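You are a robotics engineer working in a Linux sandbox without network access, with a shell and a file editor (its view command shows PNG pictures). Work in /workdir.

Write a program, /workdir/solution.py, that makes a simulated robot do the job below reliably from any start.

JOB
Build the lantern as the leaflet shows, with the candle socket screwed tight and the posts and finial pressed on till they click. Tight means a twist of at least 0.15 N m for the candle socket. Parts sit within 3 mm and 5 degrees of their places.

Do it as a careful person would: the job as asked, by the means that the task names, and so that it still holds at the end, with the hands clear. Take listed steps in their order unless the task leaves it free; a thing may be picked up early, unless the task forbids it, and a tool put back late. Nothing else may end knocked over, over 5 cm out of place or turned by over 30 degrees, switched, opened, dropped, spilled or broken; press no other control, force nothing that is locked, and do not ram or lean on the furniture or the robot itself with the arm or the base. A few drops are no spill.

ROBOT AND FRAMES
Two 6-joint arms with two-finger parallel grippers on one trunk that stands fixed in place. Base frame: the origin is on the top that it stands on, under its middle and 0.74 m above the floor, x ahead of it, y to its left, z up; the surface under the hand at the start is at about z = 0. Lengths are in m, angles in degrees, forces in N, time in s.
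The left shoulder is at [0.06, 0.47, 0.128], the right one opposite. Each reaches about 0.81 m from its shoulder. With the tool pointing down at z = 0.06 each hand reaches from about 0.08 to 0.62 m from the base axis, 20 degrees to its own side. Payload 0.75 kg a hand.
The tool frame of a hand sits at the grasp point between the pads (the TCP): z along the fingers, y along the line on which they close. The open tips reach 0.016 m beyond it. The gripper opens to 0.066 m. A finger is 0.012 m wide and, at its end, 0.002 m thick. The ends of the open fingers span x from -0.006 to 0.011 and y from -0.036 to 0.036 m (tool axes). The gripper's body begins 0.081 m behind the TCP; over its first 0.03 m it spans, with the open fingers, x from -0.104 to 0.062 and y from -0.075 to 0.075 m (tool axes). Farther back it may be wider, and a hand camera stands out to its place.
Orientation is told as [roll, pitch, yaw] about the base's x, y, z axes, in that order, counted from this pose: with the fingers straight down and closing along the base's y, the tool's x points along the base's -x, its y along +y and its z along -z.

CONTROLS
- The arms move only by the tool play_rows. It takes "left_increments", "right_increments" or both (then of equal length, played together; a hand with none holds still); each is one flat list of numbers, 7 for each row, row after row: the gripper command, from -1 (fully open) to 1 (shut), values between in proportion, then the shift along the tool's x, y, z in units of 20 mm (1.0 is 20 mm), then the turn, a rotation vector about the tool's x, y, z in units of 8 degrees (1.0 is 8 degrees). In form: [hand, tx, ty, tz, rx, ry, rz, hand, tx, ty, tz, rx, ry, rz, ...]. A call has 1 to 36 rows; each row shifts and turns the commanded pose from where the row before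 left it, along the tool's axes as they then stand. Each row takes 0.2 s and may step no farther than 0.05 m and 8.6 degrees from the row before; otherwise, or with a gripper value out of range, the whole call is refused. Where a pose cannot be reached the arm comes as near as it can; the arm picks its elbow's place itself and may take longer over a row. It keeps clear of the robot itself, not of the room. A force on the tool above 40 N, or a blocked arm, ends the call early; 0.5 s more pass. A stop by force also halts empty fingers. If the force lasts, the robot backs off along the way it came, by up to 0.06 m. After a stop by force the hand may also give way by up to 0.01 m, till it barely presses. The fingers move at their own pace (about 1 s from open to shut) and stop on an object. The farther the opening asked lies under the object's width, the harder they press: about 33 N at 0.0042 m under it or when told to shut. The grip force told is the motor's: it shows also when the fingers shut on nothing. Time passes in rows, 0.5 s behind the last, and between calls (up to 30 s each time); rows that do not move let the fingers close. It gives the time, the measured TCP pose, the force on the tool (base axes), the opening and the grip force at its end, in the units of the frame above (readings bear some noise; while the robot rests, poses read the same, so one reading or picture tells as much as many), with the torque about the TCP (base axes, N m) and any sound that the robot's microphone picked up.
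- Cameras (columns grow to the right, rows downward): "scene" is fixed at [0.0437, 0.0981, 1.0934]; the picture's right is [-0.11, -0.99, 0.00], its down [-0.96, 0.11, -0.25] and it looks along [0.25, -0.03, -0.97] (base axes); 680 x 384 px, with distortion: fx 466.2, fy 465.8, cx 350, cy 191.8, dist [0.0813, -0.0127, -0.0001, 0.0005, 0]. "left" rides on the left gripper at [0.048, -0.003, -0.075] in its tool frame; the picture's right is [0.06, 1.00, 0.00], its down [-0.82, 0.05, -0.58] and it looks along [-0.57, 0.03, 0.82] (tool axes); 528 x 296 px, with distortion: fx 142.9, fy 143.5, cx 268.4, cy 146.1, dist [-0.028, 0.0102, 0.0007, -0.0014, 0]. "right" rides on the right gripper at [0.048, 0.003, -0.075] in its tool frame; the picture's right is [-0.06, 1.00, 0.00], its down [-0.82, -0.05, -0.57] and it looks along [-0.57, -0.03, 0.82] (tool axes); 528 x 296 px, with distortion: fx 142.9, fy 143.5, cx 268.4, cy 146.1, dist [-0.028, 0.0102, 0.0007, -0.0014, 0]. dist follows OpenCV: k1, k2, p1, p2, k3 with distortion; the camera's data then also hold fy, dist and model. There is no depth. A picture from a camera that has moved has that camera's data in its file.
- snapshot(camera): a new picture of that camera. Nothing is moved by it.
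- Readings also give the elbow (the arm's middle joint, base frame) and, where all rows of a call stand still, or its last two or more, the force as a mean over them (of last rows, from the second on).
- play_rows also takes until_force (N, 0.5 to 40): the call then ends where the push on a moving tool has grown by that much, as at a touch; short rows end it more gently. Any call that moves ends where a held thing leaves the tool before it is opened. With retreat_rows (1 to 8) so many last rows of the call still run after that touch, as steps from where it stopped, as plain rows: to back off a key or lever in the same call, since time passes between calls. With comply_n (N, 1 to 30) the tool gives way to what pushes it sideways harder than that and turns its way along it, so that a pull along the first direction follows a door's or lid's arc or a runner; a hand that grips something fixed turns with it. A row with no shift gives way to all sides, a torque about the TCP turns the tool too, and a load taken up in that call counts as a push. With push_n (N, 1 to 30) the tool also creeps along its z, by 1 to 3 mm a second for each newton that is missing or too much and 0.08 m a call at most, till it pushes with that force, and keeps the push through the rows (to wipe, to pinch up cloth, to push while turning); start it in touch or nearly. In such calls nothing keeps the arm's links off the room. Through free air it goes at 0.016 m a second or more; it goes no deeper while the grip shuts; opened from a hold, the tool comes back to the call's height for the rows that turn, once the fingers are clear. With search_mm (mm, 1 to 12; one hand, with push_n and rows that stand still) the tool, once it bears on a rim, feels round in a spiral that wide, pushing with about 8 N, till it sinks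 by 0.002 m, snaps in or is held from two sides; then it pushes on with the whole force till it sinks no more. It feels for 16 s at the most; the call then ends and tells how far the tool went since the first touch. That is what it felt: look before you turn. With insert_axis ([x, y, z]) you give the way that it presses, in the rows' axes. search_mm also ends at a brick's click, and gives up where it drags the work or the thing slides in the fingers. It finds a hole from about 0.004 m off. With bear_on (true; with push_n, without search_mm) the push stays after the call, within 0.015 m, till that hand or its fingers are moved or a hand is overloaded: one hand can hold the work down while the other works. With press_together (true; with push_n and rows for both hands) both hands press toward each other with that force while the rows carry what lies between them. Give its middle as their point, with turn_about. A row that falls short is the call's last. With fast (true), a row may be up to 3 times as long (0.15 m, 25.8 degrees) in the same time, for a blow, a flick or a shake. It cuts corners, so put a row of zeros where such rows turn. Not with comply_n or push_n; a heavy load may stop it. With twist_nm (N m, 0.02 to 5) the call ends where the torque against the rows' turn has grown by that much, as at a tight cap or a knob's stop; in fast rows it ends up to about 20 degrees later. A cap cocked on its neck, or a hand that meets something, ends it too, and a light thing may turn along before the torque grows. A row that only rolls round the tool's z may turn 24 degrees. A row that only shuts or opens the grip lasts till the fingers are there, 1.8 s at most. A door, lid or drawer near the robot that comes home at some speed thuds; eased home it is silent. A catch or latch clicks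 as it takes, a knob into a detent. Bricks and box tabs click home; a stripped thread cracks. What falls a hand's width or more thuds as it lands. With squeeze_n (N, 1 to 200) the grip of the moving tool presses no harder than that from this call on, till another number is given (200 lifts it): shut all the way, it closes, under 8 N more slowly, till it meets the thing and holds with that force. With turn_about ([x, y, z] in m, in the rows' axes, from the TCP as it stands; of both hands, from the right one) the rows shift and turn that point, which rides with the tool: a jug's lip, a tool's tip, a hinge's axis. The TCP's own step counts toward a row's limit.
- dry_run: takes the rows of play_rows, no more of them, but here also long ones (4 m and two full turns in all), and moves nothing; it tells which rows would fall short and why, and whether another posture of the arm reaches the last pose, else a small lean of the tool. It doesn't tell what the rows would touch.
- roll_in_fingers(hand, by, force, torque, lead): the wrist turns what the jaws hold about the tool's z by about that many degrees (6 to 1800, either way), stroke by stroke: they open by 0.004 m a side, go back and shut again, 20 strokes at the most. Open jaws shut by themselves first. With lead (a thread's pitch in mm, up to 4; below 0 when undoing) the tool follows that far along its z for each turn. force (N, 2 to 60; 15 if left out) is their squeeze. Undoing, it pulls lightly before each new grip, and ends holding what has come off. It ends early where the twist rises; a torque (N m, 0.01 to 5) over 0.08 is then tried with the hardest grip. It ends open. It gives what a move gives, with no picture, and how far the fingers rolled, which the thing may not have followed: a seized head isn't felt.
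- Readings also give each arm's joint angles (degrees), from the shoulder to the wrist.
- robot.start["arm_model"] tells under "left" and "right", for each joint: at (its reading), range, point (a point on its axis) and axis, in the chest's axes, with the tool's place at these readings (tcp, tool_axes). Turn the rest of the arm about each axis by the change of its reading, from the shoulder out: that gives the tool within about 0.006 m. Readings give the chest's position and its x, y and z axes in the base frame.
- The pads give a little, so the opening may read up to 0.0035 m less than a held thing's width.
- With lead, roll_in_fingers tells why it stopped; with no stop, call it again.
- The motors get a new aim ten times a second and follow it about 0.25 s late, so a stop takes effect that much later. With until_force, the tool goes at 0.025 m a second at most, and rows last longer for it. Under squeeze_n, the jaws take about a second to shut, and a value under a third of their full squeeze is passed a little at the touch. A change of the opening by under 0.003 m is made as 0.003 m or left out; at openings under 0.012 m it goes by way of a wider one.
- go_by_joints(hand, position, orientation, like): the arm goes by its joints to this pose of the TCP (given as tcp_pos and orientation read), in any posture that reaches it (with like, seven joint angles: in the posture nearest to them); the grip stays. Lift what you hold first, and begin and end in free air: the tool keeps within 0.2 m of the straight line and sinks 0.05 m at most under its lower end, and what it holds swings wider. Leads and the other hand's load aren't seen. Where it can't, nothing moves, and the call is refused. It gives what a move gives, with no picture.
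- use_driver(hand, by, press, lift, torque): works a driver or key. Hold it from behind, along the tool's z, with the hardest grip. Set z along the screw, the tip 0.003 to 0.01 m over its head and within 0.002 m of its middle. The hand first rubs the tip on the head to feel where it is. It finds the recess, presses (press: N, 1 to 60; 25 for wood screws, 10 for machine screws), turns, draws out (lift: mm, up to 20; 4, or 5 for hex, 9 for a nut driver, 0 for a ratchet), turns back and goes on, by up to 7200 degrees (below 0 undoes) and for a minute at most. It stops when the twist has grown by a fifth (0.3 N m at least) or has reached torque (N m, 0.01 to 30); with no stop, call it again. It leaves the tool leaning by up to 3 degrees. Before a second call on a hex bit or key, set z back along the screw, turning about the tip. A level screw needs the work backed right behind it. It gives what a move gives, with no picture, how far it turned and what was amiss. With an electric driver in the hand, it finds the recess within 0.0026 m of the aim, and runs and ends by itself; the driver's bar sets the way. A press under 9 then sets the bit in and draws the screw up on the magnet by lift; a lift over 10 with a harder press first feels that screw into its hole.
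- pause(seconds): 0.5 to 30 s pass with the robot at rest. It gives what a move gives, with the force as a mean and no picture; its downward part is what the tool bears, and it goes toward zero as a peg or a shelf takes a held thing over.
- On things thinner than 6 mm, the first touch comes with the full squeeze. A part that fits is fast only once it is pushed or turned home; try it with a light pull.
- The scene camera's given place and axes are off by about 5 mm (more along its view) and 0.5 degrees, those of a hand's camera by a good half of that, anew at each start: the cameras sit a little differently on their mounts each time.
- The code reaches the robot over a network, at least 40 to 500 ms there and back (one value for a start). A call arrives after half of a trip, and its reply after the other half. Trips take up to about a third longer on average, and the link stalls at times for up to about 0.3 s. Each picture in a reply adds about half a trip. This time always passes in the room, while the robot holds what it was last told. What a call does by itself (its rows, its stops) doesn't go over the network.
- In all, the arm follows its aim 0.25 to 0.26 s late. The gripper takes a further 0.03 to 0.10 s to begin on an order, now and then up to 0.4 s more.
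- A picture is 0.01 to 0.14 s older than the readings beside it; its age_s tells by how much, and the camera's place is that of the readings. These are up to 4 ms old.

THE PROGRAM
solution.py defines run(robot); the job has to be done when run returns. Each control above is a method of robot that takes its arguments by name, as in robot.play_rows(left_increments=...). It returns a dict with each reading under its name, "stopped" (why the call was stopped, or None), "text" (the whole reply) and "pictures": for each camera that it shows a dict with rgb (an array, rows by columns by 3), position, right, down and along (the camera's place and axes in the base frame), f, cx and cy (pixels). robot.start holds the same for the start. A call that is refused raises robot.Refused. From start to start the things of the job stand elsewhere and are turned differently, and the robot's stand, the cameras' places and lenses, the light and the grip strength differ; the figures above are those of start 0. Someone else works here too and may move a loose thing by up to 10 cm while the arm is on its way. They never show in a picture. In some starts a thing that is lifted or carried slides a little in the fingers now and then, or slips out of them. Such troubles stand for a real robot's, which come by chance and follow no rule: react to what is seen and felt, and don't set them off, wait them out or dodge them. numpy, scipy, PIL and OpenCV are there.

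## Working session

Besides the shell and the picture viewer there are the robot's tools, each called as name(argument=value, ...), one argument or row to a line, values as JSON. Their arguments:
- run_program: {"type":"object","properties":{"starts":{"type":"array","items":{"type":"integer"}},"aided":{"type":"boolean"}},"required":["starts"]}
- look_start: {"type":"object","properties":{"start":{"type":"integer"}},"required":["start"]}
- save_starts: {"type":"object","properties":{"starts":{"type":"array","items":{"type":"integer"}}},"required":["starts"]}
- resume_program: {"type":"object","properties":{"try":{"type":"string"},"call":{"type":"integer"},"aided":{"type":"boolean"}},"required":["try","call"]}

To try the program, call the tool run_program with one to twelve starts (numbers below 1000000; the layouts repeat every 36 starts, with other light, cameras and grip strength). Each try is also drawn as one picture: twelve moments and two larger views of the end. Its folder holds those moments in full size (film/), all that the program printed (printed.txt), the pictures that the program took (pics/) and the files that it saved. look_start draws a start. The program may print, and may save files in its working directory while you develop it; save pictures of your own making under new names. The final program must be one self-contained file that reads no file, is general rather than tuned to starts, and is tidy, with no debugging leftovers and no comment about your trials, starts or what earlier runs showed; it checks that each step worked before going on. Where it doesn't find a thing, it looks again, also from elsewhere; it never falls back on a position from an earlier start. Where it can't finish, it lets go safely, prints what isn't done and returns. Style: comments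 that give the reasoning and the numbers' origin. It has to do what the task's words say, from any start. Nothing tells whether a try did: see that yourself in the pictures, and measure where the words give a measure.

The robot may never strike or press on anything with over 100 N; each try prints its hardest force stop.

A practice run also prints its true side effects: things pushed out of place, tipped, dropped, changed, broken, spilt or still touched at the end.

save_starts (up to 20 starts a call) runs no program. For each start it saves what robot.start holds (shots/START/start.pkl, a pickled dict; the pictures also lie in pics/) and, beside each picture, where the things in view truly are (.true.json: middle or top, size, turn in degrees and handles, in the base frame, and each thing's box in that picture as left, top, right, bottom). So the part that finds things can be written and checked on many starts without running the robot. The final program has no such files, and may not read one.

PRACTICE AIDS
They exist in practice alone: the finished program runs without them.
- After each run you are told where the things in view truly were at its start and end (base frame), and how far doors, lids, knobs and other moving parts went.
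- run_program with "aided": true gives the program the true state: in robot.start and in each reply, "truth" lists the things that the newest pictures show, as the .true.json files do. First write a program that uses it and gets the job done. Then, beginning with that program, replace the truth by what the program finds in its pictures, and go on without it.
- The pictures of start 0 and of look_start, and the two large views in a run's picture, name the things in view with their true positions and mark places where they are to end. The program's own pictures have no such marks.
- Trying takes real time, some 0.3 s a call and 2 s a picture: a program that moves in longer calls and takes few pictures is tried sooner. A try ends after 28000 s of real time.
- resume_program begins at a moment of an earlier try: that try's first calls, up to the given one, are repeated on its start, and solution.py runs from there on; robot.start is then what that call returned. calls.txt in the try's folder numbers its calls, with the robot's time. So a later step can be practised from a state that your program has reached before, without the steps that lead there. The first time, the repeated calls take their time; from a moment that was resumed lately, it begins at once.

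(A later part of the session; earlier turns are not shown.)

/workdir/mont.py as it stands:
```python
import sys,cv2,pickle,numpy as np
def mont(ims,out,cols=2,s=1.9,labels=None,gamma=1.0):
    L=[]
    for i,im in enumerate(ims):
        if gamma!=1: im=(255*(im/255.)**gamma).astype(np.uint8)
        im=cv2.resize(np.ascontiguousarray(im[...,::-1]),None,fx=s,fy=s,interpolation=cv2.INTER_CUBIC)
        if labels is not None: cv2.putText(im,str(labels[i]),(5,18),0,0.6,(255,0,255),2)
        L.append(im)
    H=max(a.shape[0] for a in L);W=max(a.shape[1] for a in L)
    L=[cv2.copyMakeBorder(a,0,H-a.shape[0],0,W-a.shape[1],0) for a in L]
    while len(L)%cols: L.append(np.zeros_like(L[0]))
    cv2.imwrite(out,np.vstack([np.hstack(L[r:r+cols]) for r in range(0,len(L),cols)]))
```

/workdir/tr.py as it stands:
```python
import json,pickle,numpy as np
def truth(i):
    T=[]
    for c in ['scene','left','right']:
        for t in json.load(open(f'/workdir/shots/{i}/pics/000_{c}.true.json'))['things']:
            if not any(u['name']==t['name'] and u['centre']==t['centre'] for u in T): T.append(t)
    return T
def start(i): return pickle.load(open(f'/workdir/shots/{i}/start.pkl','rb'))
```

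```bash
cd /workdir; ls; ls src; wc -l src/*; cat dev_env.py
```

```text
cal1.pkl
cal1.py
cal2.py
dev_env.py
geo0.py
lib0.py
mont.py
pics
reach.py
runs
shots
solution.py
src
start0
tr.py
up.py
v
vis0.py
10_kin.py
20_shapes.py
30_vision.py
  163 src/10_kin.py
  227 src/20_shapes.py
  348 src/30_vision.py
  738 total
import glob as _g, pickle, sys, time
for _f in sorted(_g.glob('/workdir/src/[0-9]*.py')): exec(compile(open(_f).read(),_f,'exec'))
from mont import mont
from tr import truth,start
np.set_printoptions(linewidth=200,suppress=True,precision=4)
def draw(W,pic,bodies,s=3,crop=None,gamma=0.8,scene=None,flip=True,box=False):
    im=cv2.resize((255*(pic.rgb/255.)**gamma).astype(np.uint8),None,fx=s,fy=s,interpolation=cv2.INTER_CUBIC)
    allp=[]
    for b in bodies:
        if b.local is None: continue
        e=Edges(pic,W.camera(pic.camera)[0],b.shape,W.pose(b),scene or W.scene())
        for u,sg,cr in zip(e.pixel,e.signed,e.crease):
            cv2.circle(im,tuple(np.round(((u+0.5)*s-0.5)*8).astype(int)),9,(0,255,0) if sg else (0,255,255) if cr else (255,0,255),-1,cv2.LINE_AA,3);allp.append(u)
    if box and allp:
        c=(np.min(allp,0)+np.max(allp,0))/2;x0,y0=np.clip(c-box/2,0,pic.size-box).astype(int);crop=(x0,y0,x0+box,y0+box)
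    if crop: im=im[crop[1]*s:crop[3]*s,crop[0]*s:crop[2]*s]
    return im[::-1,::-1] if flip and pic.camera!='scene' else im
```

```bash
cd /workdir; cat src/10_kin.py; cat src/20_shapes.py
```

```text
"""Builds the leaflet's lantern with two arms.

The parts are found by laying their outlines over the pictures. One Kalman filter holds the places
of all parts together with the errors of the arms' readings, so every picture also calibrates the
arm that took it. Each part is then taken with a grip that reaches both the part and its place
clear of everything else, lined up by eye, set down by feel, and checked.

Poses are 4 x 4 matrices. Lengths are in m and angles in radians unless a name says otherwise.
"""
import itertools

import cv2
import numpy as np
from scipy.spatial import ConvexHull
from scipy.spatial.transform import Rotation

MM = 0.001
DEG = np.pi / 180
UP = np.array([0.0, 0.0, 1.0])
HANDS = ("left", "right")


class Trouble(Exception):
    """A step did not work; the text says what was seen or felt."""


# ---------------------------------------------------------------------------------- poses

def pose(position=(0, 0, 0), axes=None):
    result = np.eye(4)
    result[:3, 3] = position
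    if axes is not None:
        result[:3, :3] = axes
    return result


def turn(axis, angle):
    """Rotation about axis 0, 1 or 2; an array of angles gives a stack of matrices."""
    angle = np.asarray(angle, float)
    i, j = (axis + 1) % 3, (axis + 2) % 3
    result = np.zeros(angle.shape + (3, 3))
    result[..., axis, axis] = 1
    result[..., i, i] = result[..., j, j] = np.cos(angle)
    result[..., j, i] = np.sin(angle)
    result[..., i, j] = -np.sin(angle)
    return result


def spin(vector):
    return Rotation.from_rotvec(vector).as_matrix()


def spin_of(axes):
    return Rotation.from_matrix(axes).as_rotvec()


def inverse(frame):
    return pose(-frame[:3, 3] @ frame[:3, :3], frame[:3, :3].T)


def carry(frame, points):
    return np.asarray(points) @ frame[:3, :3].T + frame[:3, 3]


def nudged(frame, twist):
    """The frame shifted by twist[:3] and turned about its own origin by twist[3:]."""
    return pose(frame[:3, 3] + twist[:3], spin(twist[3:]) @ frame[:3, :3])


def shifted(frame, by):
    return pose(frame[:3, 3] + by, frame[:3, :3])


def lever(offset):
    """Turns the twist of a frame into that of a point fixed to it at this offset."""
    result = np.eye(6)
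    result[:3, 3:] = np.cross(offset, np.eye(3))
    return result


def both(axes):
    return np.kron(np.eye(2), axes)


def unit(vector):
    return vector / (np.linalg.norm(vector, axis=-1, keepdims=True) + 1e-12)


def heading(vector):
    return np.arctan2(vector[1], vector[0])


def angle_between(a, b):
    return np.arccos(np.clip(unit(a) @ unit(b), -1, 1))


# ---------------------------------------------------------------------------------- the arms

# The tool's axes at orientation [0, 0, 0]: fingers down, hand camera on the robot's side.
FINGERS_DOWN = np.diag([-1.0, 1.0, -1.0])
# Link lengths and joint ranges as robot.start["arm_model"] gives them; its third joint is fixed
# and left out. The two arms count their first, fourth and last joint in opposite senses.
SHOULDER = {"left": np.array([0.06, 0.47, 0.128]), "right": np.array([0.06, -0.47, 0.128])}
SENSE = {"left": -1.0, "right": 1.0}
UPPER_ARM = np.array([0.0596, 0.0, 0.300])
FOREARM, WRIST_TO_TCP = 0.300, 0.1997
# The ranges are narrowed by a few degrees, the size of the readings' error. A straight elbow
# (11 degrees) and a straight wrist (0) are kept away from, as rows cannot steer through them.
JOINT_LOW = np.array([-150, -95, 26, -165, 14, -170]) * DEG
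JOINT_HIGH = np.array([150, 66, 168, 165, 121, 170]) * DEG


def links(hand, joints):
    """Poses of the upper arm, the forearm and the tool, for one row of joints or many."""
    q = np.moveaxis(np.asarray(joints), -1, 0)
    sense = SENSE[hand]
    upper = turn(2, sense * q[0]) @ turn(1, q[1])
    fore = upper @ turn(1, q[2])
    tool = fore @ turn(2, sense * q[3]) @ turn(1, q[4]) @ turn(2, sense * q[5])
    elbow = SHOULDER[hand] + upper @ UPPER_ARM
    tcp = elbow + FOREARM * fore[..., 2] + WRIST_TO_TCP * tool[..., 2]
    frames = np.zeros((3,) + q.shape[1:] + (4, 4))
    frames[..., 3, 3] = 1
    for frame, axes, at in zip(frames, (upper, fore, tool), (SHOULDER[hand], elbow, tcp)):
        frame[..., :3, :3], frame[..., :3, 3] = axes, at
    return frames


def forward(hand, joints):
    return links(hand, joints)[2]


def jacobian(hand, joints):
    frames = forward(hand, joints + np.vstack([np.zeros(6), 1e-6 * np.eye(6)]))
    return np.hstack([frames[1:, :3, 3] - frames[0, :3, 3],
                      spin_of(frames[1:, :3, :3] @ frames[0, :3, :3].T)]).T / 1e-6


def solve(hand, tool):
    """Joints for a tool pose, elbow up and wrist bent down; ranges are not checked."""
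    wrist = tool[:3, 3] - WRIST_TO_TCP * tool[:3, 2] - SHOULDER[hand]
    upper, kink = np.linalg.norm(UPPER_ARM), np.arctan2(UPPER_ARM[0], UPPER_ARM[2])
    bend = np.arccos(np.clip((wrist @ wrist - upper**2 - FOREARM**2) / (2 * upper * FOREARM), -1, 1))
    lean = (np.arctan2(np.hypot(*wrist[:2]), wrist[2])
            - np.arctan2(FOREARM * np.sin(bend), upper + FOREARM * np.cos(bend)))
    rest = (turn(2, heading(wrist)) @ turn(1, lean + bend)).T @ tool[:3, :3]
    sense = SENSE[hand]
    return np.array([sense * heading(wrist), lean - kink, bend + kink,
                     sense * np.arctan2(rest[1, 2], rest[0, 2]), np.arccos(np.clip(rest[2, 2], -1, 1)),
                     sense * np.arctan2(rest[2, 1], -rest[2, 0])])


def joint_room(joints):
    """How far the joint nearest to the end of its range is from it; below 0 is out of reach."""
    return np.minimum(joints - JOINT_LOW, JOINT_HIGH - joints).min(axis=-1)


def tool_axes(towards, lean):
    """Fingers leaning from straight down towards a heading. They close square to that heading,
    and the hand camera is on the side that they lean away from (for a lean below 0, on top)."""
    return turn(2, towards) @ turn(1, -lean) @ FINGERS_DOWN


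# ---------------------------------------------------------------------------------- shapes

class Shape:
    """Convex pieces, each of one material. Sizes are given in mm."""

    def __init__(self, creases=False):
        self.creases = creases      # whether edges within one material show well enough to use
        self.planes, self.materials, self.corners = [], [], []
        self.lines, self.rings, self.cones = [], [], []
        self.bulk = []              # upright boxes (middle, half sizes) for keeping clear

    def piece(self, material, corners):
        corners = np.asarray(corners, float) * MM
        planes = ConvexHull(corners).equations
        self.planes.append(planes[np.unique(planes.round(5), axis=0, return_index=True)[1]])
        self.materials.append(MATERIALS.index(material))
        self.corners.append(corners)
        self.radius = np.linalg.norm(np.vstack(self.corners), axis=1).max()
        return self

    def box(self, material, half, low, high, at=(0, 0), top=None):
        """A block, or with the half sizes of its top a stump of a pyramid."""
        signs = np.array([(1, 1), (-1, 1), (-1, -1), (1, -1)])
        foot = np.c_[signs * half + at, [low] * 4]
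        head = np.c_[signs * (half if top is None else top) + at, [high] * 4]
        self.lines += list(zip(head * MM, np.roll(head, 1, 0) * MM))
        if high - low > 0.5:        # anything thinner is a mark on a face: a hole or a groove
            self.lines += list(zip(foot * MM, np.roll(foot, 1, 0) * MM)) + list(zip(foot * MM, head * MM))
        return self.piece(material, np.vstack([foot, head]))

    def lathe(self, material, profile, at=(0, 0)):
        """A turned piece from (radius, height) pairs, bottom up."""
        around = np.arange(16) * np.pi / 8
        for (r0, z0), (r1, z1) in zip(profile, profile[1:]):
            if z1 > z0:
                self.piece(material, [(at[0] + r * np.cos(a), at[1] + r * np.sin(a), z)
                                      for r, z in ((r0, z0), (r1, z1)) for a in around])
            if z1 - z0 > 0.5:
                self.cones.append(np.array([*at, r0, z0, r1, z1]) * MM)
        flat = profile[-1][1] - profile[0][1] <= 0.5
        self.rings += [np.array([*at, r, z]) * MM for r, z in profile[-1 if flat else 0:]]
        return self

    def fills(self, half, low, high, at=(0, 0)):
        self.bulk.append(np.array([*at, (low + high) / 2, *np.broadcast_to(half, 2), (high - low) / 2]) * MM)
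        return self

    def outline(self, eye, step):
        """Points about a step apart on all edges as seen from the eye, with their directions."""
        lines = list(self.lines)
        for x, y, r0, z0, r1, z1 in self.cones:
            off = eye[:2] - (x, y)
            cosine = (r0 + (r1 - r0) * (eye[2] - z0) / (z1 - z0)) / (np.hypot(*off) + 1e-9)
            if abs(cosine) < 1:
                for a in heading(off) + np.arccos(cosine) * np.array([1, -1]):
                    lines.append([np.array([x + r * np.cos(a), y + r * np.sin(a), z])
                                  for r, z in ((r0, z0), (r1, z1))])
        points, directions = [], []
        for a, b in lines:
            count = int(np.clip(np.linalg.norm(b - a) / step, 1, 40))
            points.append(a + (np.arange(count)[:, None] + 0.75) / (count + 0.5) * (b - a))
            directions.append(np.tile(unit(b - a), (count, 1)))
        for x, y, r, z in self.rings:
            count = int(np.clip(2 * np.pi * r / step, 6, 90))
            a = np.arange(count) * 2 * np.pi / count
            points.append(np.c_[x + r * np.cos(a), y + r * np.sin(a), np.full(count, z)])
            directions.append(np.c_[-np.sin(a), np.cos(a), np.zeros(count)])
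        return np.vstack(points), np.vstack(directions)

    def cast(self, eye, rays, shrink=0.0):
        """Distance along each ray to the first piece (infinite for none), and its material."""
        depth, material = np.full(len(rays), np.inf), np.zeros(len(rays), int)
        for planes, kind in zip(self.planes, self.materials):
            height = planes[:, :3] @ eye + planes[:, 3] + shrink
            slope = rays @ planes[:, :3].T
            crossing = -height / np.where(np.abs(slope) < 1e-9, 1e-9, slope)
            enter = np.where(slope < -1e-9, crossing, 0).max(axis=1)
            leave = np.where(slope < -1e-9, np.inf, crossing).min(axis=1)
            hit = (enter < leave) & (enter < depth)
            depth[hit], material[hit] = enter[hit], kind
        return depth, material


# How each material looks: mean and spread of log green, log red/green and log green/blue, with
# the table's own colour taken off. "mixed" is print or glass; "robot" is never trusted as a backdrop.
PALETTE = {
    "table": ((0.00, 0.00, 0.00), (0.22, 0.03, 0.07)),
    "mahogany": ((-1.10, 0.52, 0.14), (0.30, 0.13, 0.13)),
    "hole": ((-2.20, 0.15, 0.00), (0.30, 0.20, 0.20)),
    "pine": ((-0.30, 0.22, 0.36), (0.28, 0.05, 0.12)),
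    "groove": ((-1.10, 0.28, 0.45), (0.35, 0.10, 0.20)),
    "oak": ((-0.55, 0.32, 0.32), (0.35, 0.07, 0.14)),
    "brass": ((-0.50, 0.28, 0.70), (0.45, 0.10, 0.25)),
    "tin": ((-0.20, 0.02, -0.04), (0.45, 0.05, 0.10)),
    "wax": ((0.05, 0.00, -0.02), (0.22, 0.03, 0.08)),
    "red": ((-1.45, 1.35, -0.05), (0.35, 0.30, 0.15)),
    "green": ((-0.45, -0.75, 0.75), (0.30, 0.22, 0.22)),
    "blue": ((-0.90, -0.40, -0.85), (0.30, 0.15, 0.20)),
    "yellow": ((-0.20, 0.17, 1.25), (0.25, 0.06, 0.30)),
    "shelf": ((-0.70, 0.38, 0.65), (0.45, 0.08, 0.20)),
    "paper": ((0.05, -0.01, -0.14), (0.20, 0.03, 0.05)),
    "finger": ((-1.60, 0.00, -0.10), (0.35, 0.10, 0.15)),
    "mixed": ((-0.50, 0.10, 0.10), (0.70, 0.50, 0.50)),
    "robot": ((0.00, 0.00, 0.00), (9.00, 9.00, 9.00)),
}
MATERIALS = list(PALETTE)

# The parts, measured in the hand cameras' pictures. Each stands upright on its origin, as it does
# in the lantern, except that a post's origin is at its shoulder, over the tenon.
BASE_TOP, POST_OFFSET = 36 * MM, 55 * MM
CORNERS = ((1, 1), (-1, 1), (-1, -1), (1, -1))


def base_shape(step=17.5, top=36, stud=3.0, tip=48.5):
    shape = Shape().box("mahogany", 78, step, top).box("mixed", 84, 0, step - 3).box("mahogany", 84, step - 3, step)
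    for x, y in CORNERS:
        shape.box("hole", 7.25, top, top + 0.05, at=(55 * x, 55 * y))
    return shape.lathe("brass", [(stud, top), (stud, tip), (1.5, 52)]).fills(84, 0, 36).fills(3, 36, 52)


def dish_shape(foot=26, rim=28, high=12):
    return Shape(creases=True).lathe("tin", [(foot, 0), (rim, high)]).fills(26, 0, 12)


def socket_shape(stem=9, neck=16, shoulder=19, cup=14.5, high=39):
    shape = Shape().lathe("brass", [(stem, 0), (stem, neck), (cup, shoulder), (cup, high)])
    return shape.lathe("groove", [(10.5, high), (10.5, high + 0.05)]).fills(14, 0, 39)


def candle_shape(radius=10, high=55):
    return Shape(creases=True).lathe("wax", [(radius, 0), (radius, high)]).fills(10, 0, 61)


def post_shape(half=11.5, high=130, peg=4.0, tip=141, groove=2.6):
    shape = Shape(creases=True).box("pine", half, 0, high).box("pine", 6.5, -14, 0)
    shape.box("groove", (half + 0.05, groove), 0.1, high - 8).box("groove", (groove, half + 0.05), 0.1, high - 8)
    return shape.lathe("pine", [(peg, high), (peg, high + 5), (1.5, tip)]).fills(11.5, -14, 141)


def pane_shape(colour, half=48, thick=2, high=128, border=11):
    shape = Shape().box("mixed", (half - border, 0.6), border, high - border)
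    for side in (1, -1):
        shape.box(colour, (border / 2, thick), 0, high, at=(side * (half - border / 2), 0))
    shape.box(colour, (half - border, thick), 0, border).box(colour, (half - border, thick), high - border, high)
    return shape.fills((48, 2), 0, 128)


def frame_shape(outer=72, inner=40, high=13, hole=5):
    shape = Shape()
    middle, bar = (outer + inner) / 2, (outer - inner) / 2
    for side in (1, -1):
        for half, at in (((outer, bar), (0, side * middle)), ((bar, inner), (side * middle, 0))):
            shape.box("mahogany", half, 0, high, at).fills(half, 0, high, at)
    for x, y in CORNERS:
        shape.lathe("hole", [(hole, high), (hole, high + 0.05)], at=(55 * x, 55 * y))
    return shape


def roof_shape(eaves=66, low=6, ridge=15, high=45, chimney=14, cap=65, pin=3, lip=38):
    shape = Shape(creases=True).box("tin", eaves, low, high, top=ridge).box("tin", lip, 0, low)
    shape.lathe("tin", [(chimney, high), (chimney, cap)]).lathe("brass", [(pin, cap), (pin, 75), (1.2, 79)])
    return shape.fills(66, 0, 18).fills(48, 18, 32).fills(30, 32, 45).fills(13, 45, 79)


def finial_shape(collar=10.5, neck=10, belly=14, waist=20, upper=11, shoulder=29, crown=3, high=34):
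    profile = [(collar, 0), (collar, neck), (belly, waist), (upper, shoulder), (crown, high)]
    return Shape().lathe("red", profile).fills(13, 0, 34)


def holder_shape(long=104, wide=24, step=8, high=24):
    return Shape().box("oak", (108, 30), 0, step).box("oak", (long, wide), step, high).fills((108, 30), 0, 24)


def rack_shape(step=8, high=34, cheek=5.0, half=36):
    shape = Shape().box("oak", (40, 90), 0, step)
    for slot, side in itertools.product(PANE_SLOTS, (1, -1)):
        shape.box("oak", (half, cheek / 2), step, high, at=(0, slot / MM + side * (2.5 + cheek / 2)))
    return shape.fills((40, 90), 0, 34)


# Where the posts stand along their holder's x and the panes along their rack's y.
POST_SLOTS = np.array([-84, -28, 28, 84]) * MM
PANE_SLOTS = np.array([-67.5, -22.5, 22.5, 67.5]) * MM


def finger_shape(width, tip=16, near=5.5, far=-4, root=-28, flare=5, slope=25, side=27):
    """The two fingers' sharp edges in the tool frame, which show where the hand camera sits."""
    shape = Shape()
    for s in (1, -1):
        def at(x, y, z):
            return np.array([x, s * (width / MM / 2 + y), z])
        a, b, c, d = at(near, 0, tip), at(far, 0, tip), at(root, flare, -55), at(side, slope, -40)
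        shape.piece("finger", [a, b, c, d, at(near, 1.5, tip), at(far, 1.5, tip), at(root, slope, -55)])
        shape.lines += [(a * MM, b * MM), (b * MM, (b + 0.85 * (c - b)) * MM),
                        (at(near, 1.5, tip) * MM, (0.4 * at(near, 1.5, tip) + 0.6 * d) * MM)]
    return shape


def hand_shape(width):
    """What the hand hides, with a millimetre or two to spare."""
    shape = Shape()
    for s in (1, -1):
        for sections in (((17.5, -5.5, 7, -0.7, 4), (-40, -25, 20, -0.7, 27), (-58, -33, 22, -0.7, 28)),
                         ((-38, -30, 22, 2, 27), (-47, -33, 29.5, 2, 27.5), (-57, -33, 29.5, 2, 27.5),
                          (-80, -33, 20, 2, 28))):
            shape.piece("robot", [(x, s * (width / MM / 2 + y), z) for z, x0, x1, y0, y1 in sections
                                  for x in (x0, x1) for y in (y0, y1)])
    shape.box("robot", (28, 80), -98, -74, at=(-6, 0)).box("robot", (44, 44), -225, -95)
    return shape.box("robot", (40, 30), -138, -88, at=(-80, 0))


def limb_shapes():
    """Upper arm and forearm, each in its own frame, stout enough to cover their motors."""
    upper = Shape().box("robot", (35, 55), -30, 320).box("robot", (60, 55), 260, 345, at=(35, 0))
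    return upper, Shape().box("robot", (35, 55), -30, 90).box("robot", (30, 30), 90, 210).box("robot", (40, 45), 200, 335)


def stand_shape():
    """The arms' feet and the pole between them, in the base frame."""
    shape = Shape().lathe("robot", [(58, 0), (58, 30), (40, 90)]).fills(50, 0, 90)
    shape.piece("robot", [(x + dx, y, z) for x, z in ((0, 60), (-40, 600)) for dx in (-24, 24) for y in (-24, 24)])
    for y in (470, -470):
        shape.lathe("robot", [(105, 0), (105, 15), (70, 15), (60, 130)], at=(60, y))
        shape.box("robot", (60, 45), 0, 50, at=(-60, y)).fills(95, 0, 15, at=(60, y)).fills(60, 0, 150, at=(60, y))
    return shape.fills((40, 25), 90, 700, at=(-15, 0))
```

```bash
cd /workdir; cat src/30_vision.py
```

```text
# ---------------------------------------------------------------------------------- pictures

class Picture:
    def __init__(self, camera, data):
        self.camera = camera
        left, _, right = np.linalg.svd(np.array([data["right"], data["down"], data["along"]]).T)
        self.given = pose(data["position"], left @ right)
        self.focal = np.array([data["f"], data.get("fy", data["f"])])
        self.centre = np.array([data["cx"], data["cy"]])
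        self.dist = np.array(data.get("dist", [0] * 5), float)
        self.rgb = np.asarray(data["rgb"], np.float32)
        self.size = np.array(self.rgb.shape[1::-1])
        self.tint = self.tints(0.6)

    def tints(self, blur):
        """The three colour measures of the palette. Their steps across an edge do not depend on the
        light's strength or cast; the 12 keeps the grain of dark pixels from counting as colour."""
        r, g, b = np.moveaxis(np.log(cv2.GaussianBlur(self.rgb, (0, 0), blur) + 12), 2, 0)
        return np.dstack([g, r - g, g - b])

    def pixels(self, points):
        """Where points given in the camera's frame show."""
        x, y = np.moveaxis(points[..., :2] / np.maximum(points[..., 2:], 1e-3), -1, 0)
        r2 = np.minimum(x * x + y * y, 6)
        k1, k2, p1, p2, k3 = self.dist
        gain = 1 + r2 * (k1 + r2 * (k2 + r2 * k3))
        return np.stack([x * gain + 2 * p1 * x * y + p2 * (r2 + 2 * x * x),
                         y * gain + p1 * (r2 + 2 * y * y) + 2 * p2 * x * y], -1) * self.focal + self.centre

    def rays(self, pixels):
        """Unit directions of pixels, in the camera's frame."""
        matrix = np.array([[self.focal[0], 0, self.centre[0]], [0, self.focal[1], self.centre[1]], [0, 0, 1]])
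        flat = cv2.undistortPointsIter(np.asarray(pixels, float).reshape(-1, 1, 2), matrix, self.dist,
                                       None, None, (cv2.TERM_CRITERIA_COUNT, 12, 0)).reshape(-1, 2)
        return unit(np.c_[flat, np.ones(len(flat))])

    def inside(self, pixels, margin=4):
        return ((pixels > margin) & (pixels < self.size - 1 - margin)).all(axis=-1)


def sample(image, pixels, mode=cv2.INTER_LINEAR):
    """Values of an image at a two-dimensional array of pixels."""
    return cv2.remap(image, pixels.astype(np.float32), None, mode, borderMode=cv2.BORDER_REPLICATE)


def step_tests():
    """For each pair of materials, the weights that turn the colour step between them into 1 and no
    step into 0 (Fisher's discriminant), and whether the two differ enough to tell its sign."""
    mean, spread = (np.array([entry[i] for entry in PALETTE.values()]) for i in (0, 1))
    step = mean[:, None] - mean[None]
    variance = spread[:, None] ** 2 + spread[None] ** 2
    distinct = (step**2 / variance).sum(axis=2)
    return step / variance / np.maximum(distinct, 1e-6)[..., None], distinct > 1.6**2


STEP_WEIGHTS, STEP_SIGNED = step_tests()


def first_hits(scene, eye, rays, shrink=0.0):
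    """Distance to and material of what each ray meets first among (shape, pose) pairs."""
    depth, material = np.full(len(rays), np.inf), np.zeros(len(rays), int)
    for shape, frame in scene:
        offset = frame[:3, 3] - eye
        near = np.flatnonzero(np.linalg.norm(np.cross(rays, offset), axis=1) < shape.radius)
        if len(near):
            d, m = shape.cast(-offset @ frame[:3, :3], rays[near] @ frame[:3, :3], shrink)
            closer = d < depth[near]
            depth[near[closer]], material[near[closer]] = d[closer], m[closer]
    return depth, material


class Edges:
    """The edges of one shape that a picture should show, with the colour step expected at each."""
    SIDE = 1.25     # px to either side of an edge at which its colours are read: just past the blur

    def __init__(self, picture, camera, shape, frame, scene):
        self.picture = picture
        eye = camera[:3, 3]
        step = 2.5 * max(np.linalg.norm(frame[:3, 3] - eye) - shape.radius / 2, 0.07) / picture.focal[0]
        self.local, self.along = shape.outline(carry(inverse(frame), eye), step)
        self.index = np.arange(len(self.local))
        self.project(camera, frame)
        self.keep(picture.inside(self.pixel) & (self.seen[:, 2] > 0.015) & (self.stretch > 0.25))
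        if len(self):
            rays = carry(frame, self.local) - eye
            self.keep(first_hits(scene, eye, unit(rays), 0.3 * MM)[0] > np.linalg.norm(rays, axis=1))
        self.signed, self.weights = np.zeros(len(self), bool), np.zeros((len(self), 3))
        self.crease = self.signed
        if len(self):
            sides = np.vstack([self.pixel + self.SIDE * self.normal, self.pixel - self.SIDE * self.normal])
            a, b = first_hits(scene, eye, picture.rays(sides) @ camera[:3, :3].T)[1].reshape(2, -1)
            self.signed, self.weights, self.crease = STEP_SIGNED[a, b], STEP_WEIGHTS[a, b], a == b
            self.between = np.c_[a, b]
            own = np.isin(self.between, shape.materials).any(axis=1)
            robot, mixed = (self.between == MATERIALS.index(name) for name in ("robot", "mixed"))
            blurred = mixed.any(axis=1) & np.isin(self.between, shape.materials + [0]).all(axis=1)
            self.keep(own & ~robot.any(axis=1) & ~blurred & (shape.creases | ~self.crease))

    def __len__(self):
        return len(self.local)

    def keep(self, which):
        for name, value in list(vars(self).items()):
            if isinstance(value, np.ndarray):
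                setattr(self, name, value[which])

    def project(self, camera, frame):
        """Pixels and normals of the edges, and how the pixels move with a twist of the shape."""
        relative = inverse(camera) @ frame
        self.seen = carry(relative, self.local)
        self.pixel = self.picture.pixels(self.seen)
        slope = np.stack([self.picture.pixels(self.seen + 1e-5 * axis) - self.pixel
                          for axis in camera[:3, :3]], axis=2) / 1e-5
        arm = self.local @ frame[:3, :3].T
        self.motion = np.concatenate([slope, np.cross(arm[:, None], slope)], axis=2)
        tangent = np.einsum("nij,nj->ni", slope, self.along @ frame[:3, :3].T)
        self.stretch = np.linalg.norm(tangent, axis=1) * self.seen[:, 2] / self.picture.focal[0]
        self.normal = unit(tangent)[:, ::-1] * (-1, 1)

    def response(self, tint, pixels, side):
        """How much of the expected step shows (1 is all) for rows of trial pixels, one per edge."""
        step = sample(tint, pixels + side * self.normal) - sample(tint, pixels - side * self.normal)
        # Where the sign is unknown, a step of a fifth in brightness or a tenth in hue counts in full.
        plain = np.linalg.norm(step * (5, 10, 8), axis=2)
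        return np.where(self.signed, (step * self.weights).sum(axis=2), plain)

    def score(self, tint, pixels, side):
        full = np.where(self.signed, 1.0, np.where(self.crease, 0.3, 0.7))
        return np.clip(self.response(tint, pixels, side), -0.3, 1) @ full / full.sum()

    def measure(self, reach):
        """Offset in px of each edge along its normal, to a fraction of a pixel, and the trust in it."""
        offsets = np.arange(-reach - 0.75, reach + 0.76, 0.25)
        line = self.pixel + offsets[:, None, None] * self.normal
        across = 0.7 * self.normal[:, ::-1] * (1, -1)
        colour = sum(sample(self.picture.rgb, line + k * across, cv2.INTER_CUBIC) for k in (-1, 0, 1)) / 3
        slope = np.linalg.norm(colour[4:] - colour[:-4], axis=2)
        peak = (slope[1:-1] >= slope[:-2]) & (slope[1:-1] > slope[2:])
        offsets = offsets[3:-3]
        trust = np.clip(self.response(self.picture.tint, line[3:-3], self.SIDE) / 0.6, 0, 1) * peak
        trust *= np.clip(slope[1:-1] / 8, 0, 1)     # the grain alone makes slopes of 2 to 4 levels
        best = (trust * np.sqrt(slope[1:-1]) * np.exp(-(offsets[:, None] / reach) ** 2)).argmax(axis=0)
        each = np.arange(len(self))
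        before, top, after = (slope[best + k, each] for k in range(3))
        fine = 0.125 * (before - after) / np.minimum(before - 2 * top + after, -1e-6)
        return offsets[best] + np.clip(fine, -0.2, 0.2), trust[best, each]


# ---------------------------------------------------------------------------------- what is where

class Body:
    """A thing with a pose relative to its parent: the table (None), a hand, or another body."""

    def __init__(self, name, shape, block):
        self.name, self.shape, self.block = name, shape, block
        self.parent, self.local = None, None        # no pose until it is found


class World:
    """A Kalman filter over the poses of the things and the errors of arms and cameras."""
    # Joint offsets that turn the hand by the told 2 to 6 degrees; the wrist's are the largest.
    OFFSET = np.array([1.0, 0.8, 0.8, 2.2, 1.5, 2.2]) * DEG
    # What fixed offsets do not explain (sag and play); it is forgotten as the arm moves on.
    PLAY = np.array([0.7 * MM] * 3 + [0.2 * DEG] * 3)
    MOUNT = np.array([3 * MM] * 3 + [0.3 * DEG] * 3)
    SCENE = np.array([5 * MM, 5 * MM, 10 * MM] + [0.5 * DEG] * 3)

    def __init__(self, start):
        self.state, self.spread = np.zeros(0), np.zeros((0, 0))
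        self.bodies = {}
        self.random = np.random.default_rng(0)
        self.offset, self.play, self.mount, self.seat, self.joints, self.width = ({} for _ in range(6))
        for hand in HANDS:
            self.offset[hand], self.play[hand], self.mount[hand] = map(self.grow, (self.OFFSET, self.PLAY, self.MOUNT))
            self.seat[hand] = inverse(read_pose(start, hand)) @ Picture(hand, start["pictures"][hand]).given
            self.joints[hand] = solve(hand, read_pose(start, hand))
            self.width[hand] = start[hand + "_width"]
        self.mount["scene"] = self.grow(self.SCENE)
        self.seat["scene"] = Picture("scene", start["pictures"]["scene"]).given
        self.stand, self.limbs = stand_shape(), limb_shapes()

    def grow(self, sigma):
        count = len(self.state)
        self.state, self.spread = np.pad(self.state, (0, 6)), np.pad(self.spread, (0, 6))
        self.spread[count:, count:] = np.diag(np.square(sigma))
        return slice(count, count + 6)

    def add(self, name, shape):
        self.bodies[name] = Body(name, shape, self.grow(np.zeros(6)))
        return self.bodies[name]

    def put(self, body, local, sigma, parent=None):
        """Starts a body's pose afresh."""
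        body.local, body.parent = local, parent
        self.spread[body.block], self.spread[:, body.block] = 0, 0
        self.loosen(body, sigma)

    def loosen(self, body, sigma):
        self.spread[body.block, body.block] += np.diag(np.square(sigma))

    def read_joints(self, hand, joints):
        kept = np.exp(-np.abs(joints - self.joints[hand]).sum() / (40 * DEG))
        self.joints[hand], block = joints, self.play[hand]
        self.state[block] *= kept
        self.spread[block] *= kept
        self.spread[:, block] *= kept
        self.spread[block, block] += np.diag(self.PLAY**2) * (1 - kept**2)

    def locate(self, thing):
        """True pose of a body, a hand's tool or the table, and how it twists with the state."""
        slopes = np.zeros((6, len(self.state)))
        if thing is None:
            return np.eye(4), slopes
        if thing in HANDS:
            joints = self.joints[thing] + self.state[self.offset[thing]]
            slopes[:, self.offset[thing]], slopes[:, self.play[thing]] = jacobian(thing, joints), np.eye(6)
            return nudged(forward(thing, joints), self.state[self.play[thing]]), slopes
        return self.riding(thing.parent, thing.local, thing.block)

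    def riding(self, parent, local, block):
        carrier, slopes = self.locate(parent)
        frame = carrier @ local
        slopes = lever(frame[:3, 3] - carrier[:3, 3]) @ slopes
        slopes[:, block] += both(carrier[:3, :3])
        return frame, slopes

    def camera(self, name):
        block = self.mount[name]
        return self.riding(name if name in HANDS else None, nudged(self.seat[name], self.state[block]), block)

    def pose(self, thing):
        return self.locate(thing)[0]

    def relative(self, thing, other):
        """Slopes of one (pose, slopes) pair's twist against another's, in the base frame's axes."""
        return thing[1] - lever(thing[0][:3, 3] - other[0][:3, 3]) @ other[1]

    def hand_over(self, body, parent, sigma):
        """Gives a body a new parent where it now is; sigma is how far it may shift as that happens."""
        own, carrier = self.locate(body), self.locate(parent)
        change = np.eye(len(self.state))
        change[body.block] = both(carrier[0][:3, :3].T) @ self.relative(own, carrier)
        self.spread = change @ self.spread @ change.T
        body.local, body.parent = inverse(carrier[0]) @ own[0], parent
        self.loosen(body, sigma)

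    def correct(self, change):
        self.state += change
        for body in self.bodies.values():
            if body.local is not None:
                body.local = nudged(body.local, change[body.block])

    def joints_for(self, hand, tool):
        """The joint readings at which the tool truly has this pose."""
        return solve(hand, nudged(tool, -self.state[self.play[hand]])) - self.state[self.offset[hand]]

    def scene(self, robot=True):
        """All that can hide something, as (shape, pose) pairs."""
        things = [(body.shape, self.pose(body)) for body in self.bodies.values()
                  if body.local is not None and body.shape is not None]
        for hand in HANDS if robot else ():
            upper, fore, _ = links(hand, self.joints[hand] + self.state[self.offset[hand]])
            things += [(hand_shape(self.width[hand]), self.pose(hand)), *zip(self.limbs, (upper, fore))]
        return things + [(self.stand, np.eye(4))]

    def search(self, edges, covariance):
        """The twist within the uncertainty at which the edges match best. Wide steps on a blurred
        picture come first, then ever finer ones round the best trials."""
        values, vectors = np.linalg.eigh(covariance)
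        root = vectors * np.sqrt(np.maximum(values, 0))
        motion = edges.motion @ root
        wander = np.sqrt(np.square(motion).sum(axis=(1, 2)).mean())
        if wander < 0.7:
            return np.zeros(6)
        best, scale = np.zeros((1, 6)), 1.3
        while True:
            count = int(np.clip(60 * wander**2, 300, 5000)) if len(best) == 1 else 500
            trials = best[np.arange(count) % len(best)] + scale * self.random.normal(size=(count, 6))
            trials = np.vstack([best, trials])
            coarse = scale * wander > 3
            tint = edges.picture.tints(1.2) if coarse else edges.picture.tint
            pixels = edges.pixel + np.einsum("nij,tj->tni", motion, trials)
            merit = edges.score(tint, pixels, 2.0 if coarse else edges.SIDE) - 0.004 * np.square(trials).sum(axis=1)
            best = trials[np.argsort(-merit)[:10]]
            scale *= 0.5
            if scale * wander < 0.3:
                return root @ best[0]

    def observe(self, picture, body, scene=None, least=0.55):
        """Fits a body's edges to a picture and, if they match, lets the filter learn from it.
        Returns the share of edges that matched, or None if too little of the body is in view."""
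        def view():
            camera, own = self.camera(picture.camera), self.locate(body)
            return camera[0], own[0], self.relative(own, camera)

        def visible(camera, frame):
            things = self.scene() if scene is None else scene
            return Edges(picture, camera, body.shape, frame, things)

        camera, frame, slopes = view()
        edges = visible(camera, frame)
        if np.sum(~edges.crease) < 10:
            return None
        saved = self.state.copy(), [other.local for other in self.bodies.values()]
        covariance = slopes @ self.spread @ slopes.T + 1e-13 * np.eye(6)
        edges.keep(self.random.permutation(len(edges))[:150])
        total = self.spread @ slopes.T @ np.linalg.solve(covariance, self.search(edges, covariance))
        self.correct(total)
        camera, frame, slopes = view()
        edges = visible(camera, frame)
        share = 0.0
        for reach in (2.5, 2.0, 1.5, 1.5) if np.sum(~edges.crease) >= 10 else ():
            offset, trust = edges.measure(reach)
            rows = np.einsum("ni,nij->nj", edges.normal, edges.motion)
            covariance = slopes @ self.spread @ slopes.T + 1e-13 * np.eye(6)
            # One edge point is good to 0.3 px, but neighbours err alike: 40 of them count at most.
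            trust = trust * np.where(edges.crease, 0.4, 1)
            weight = trust / 0.3**2 / max(1, trust.sum() / 40)
            twist = np.zeros(6)
            for _ in range(4):
                robust = weight / (1 + ((offset - rows @ twist) / (0.25 * reach)) ** 2)
                information = rows.T @ (robust[:, None] * rows)
                pull = np.linalg.solve(np.eye(6) + information @ covariance,
                                       rows.T @ (robust * (offset + rows @ slopes @ total)))
                twist = covariance @ pull - slopes @ total
            change = self.spread @ slopes.T @ pull - total
            total = total + change
            self.correct(change)
            share = np.mean(((np.abs(offset - rows @ twist) < 0.8) & (trust > 0.35))[~edges.crease])
            camera, frame, slopes = view()
            edges.project(camera, frame)
        # A fit over 6 sigma from what was known is taken for a false match.
        if share < least or pull @ covariance @ pull > 36:
            self.state = saved[0]
            for other, local in zip(self.bodies.values(), saved[1]):
                other.local = local
            return min(share, 0.99 * least)
        gain = self.spread @ slopes.T
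        self.spread = self.spread - gain @ np.linalg.solve(np.eye(6) + information @ covariance, information) @ gain.T
        self.spread = (self.spread + self.spread.T) / 2
        return share


def read_pose(reply, hand):
    axes = Rotation.from_euler("xyz", reply[hand + "_orientation"], degrees=True).as_matrix()
    return pose(reply[hand + "_tcp_pos"], axes @ FINGERS_DOWN)
```

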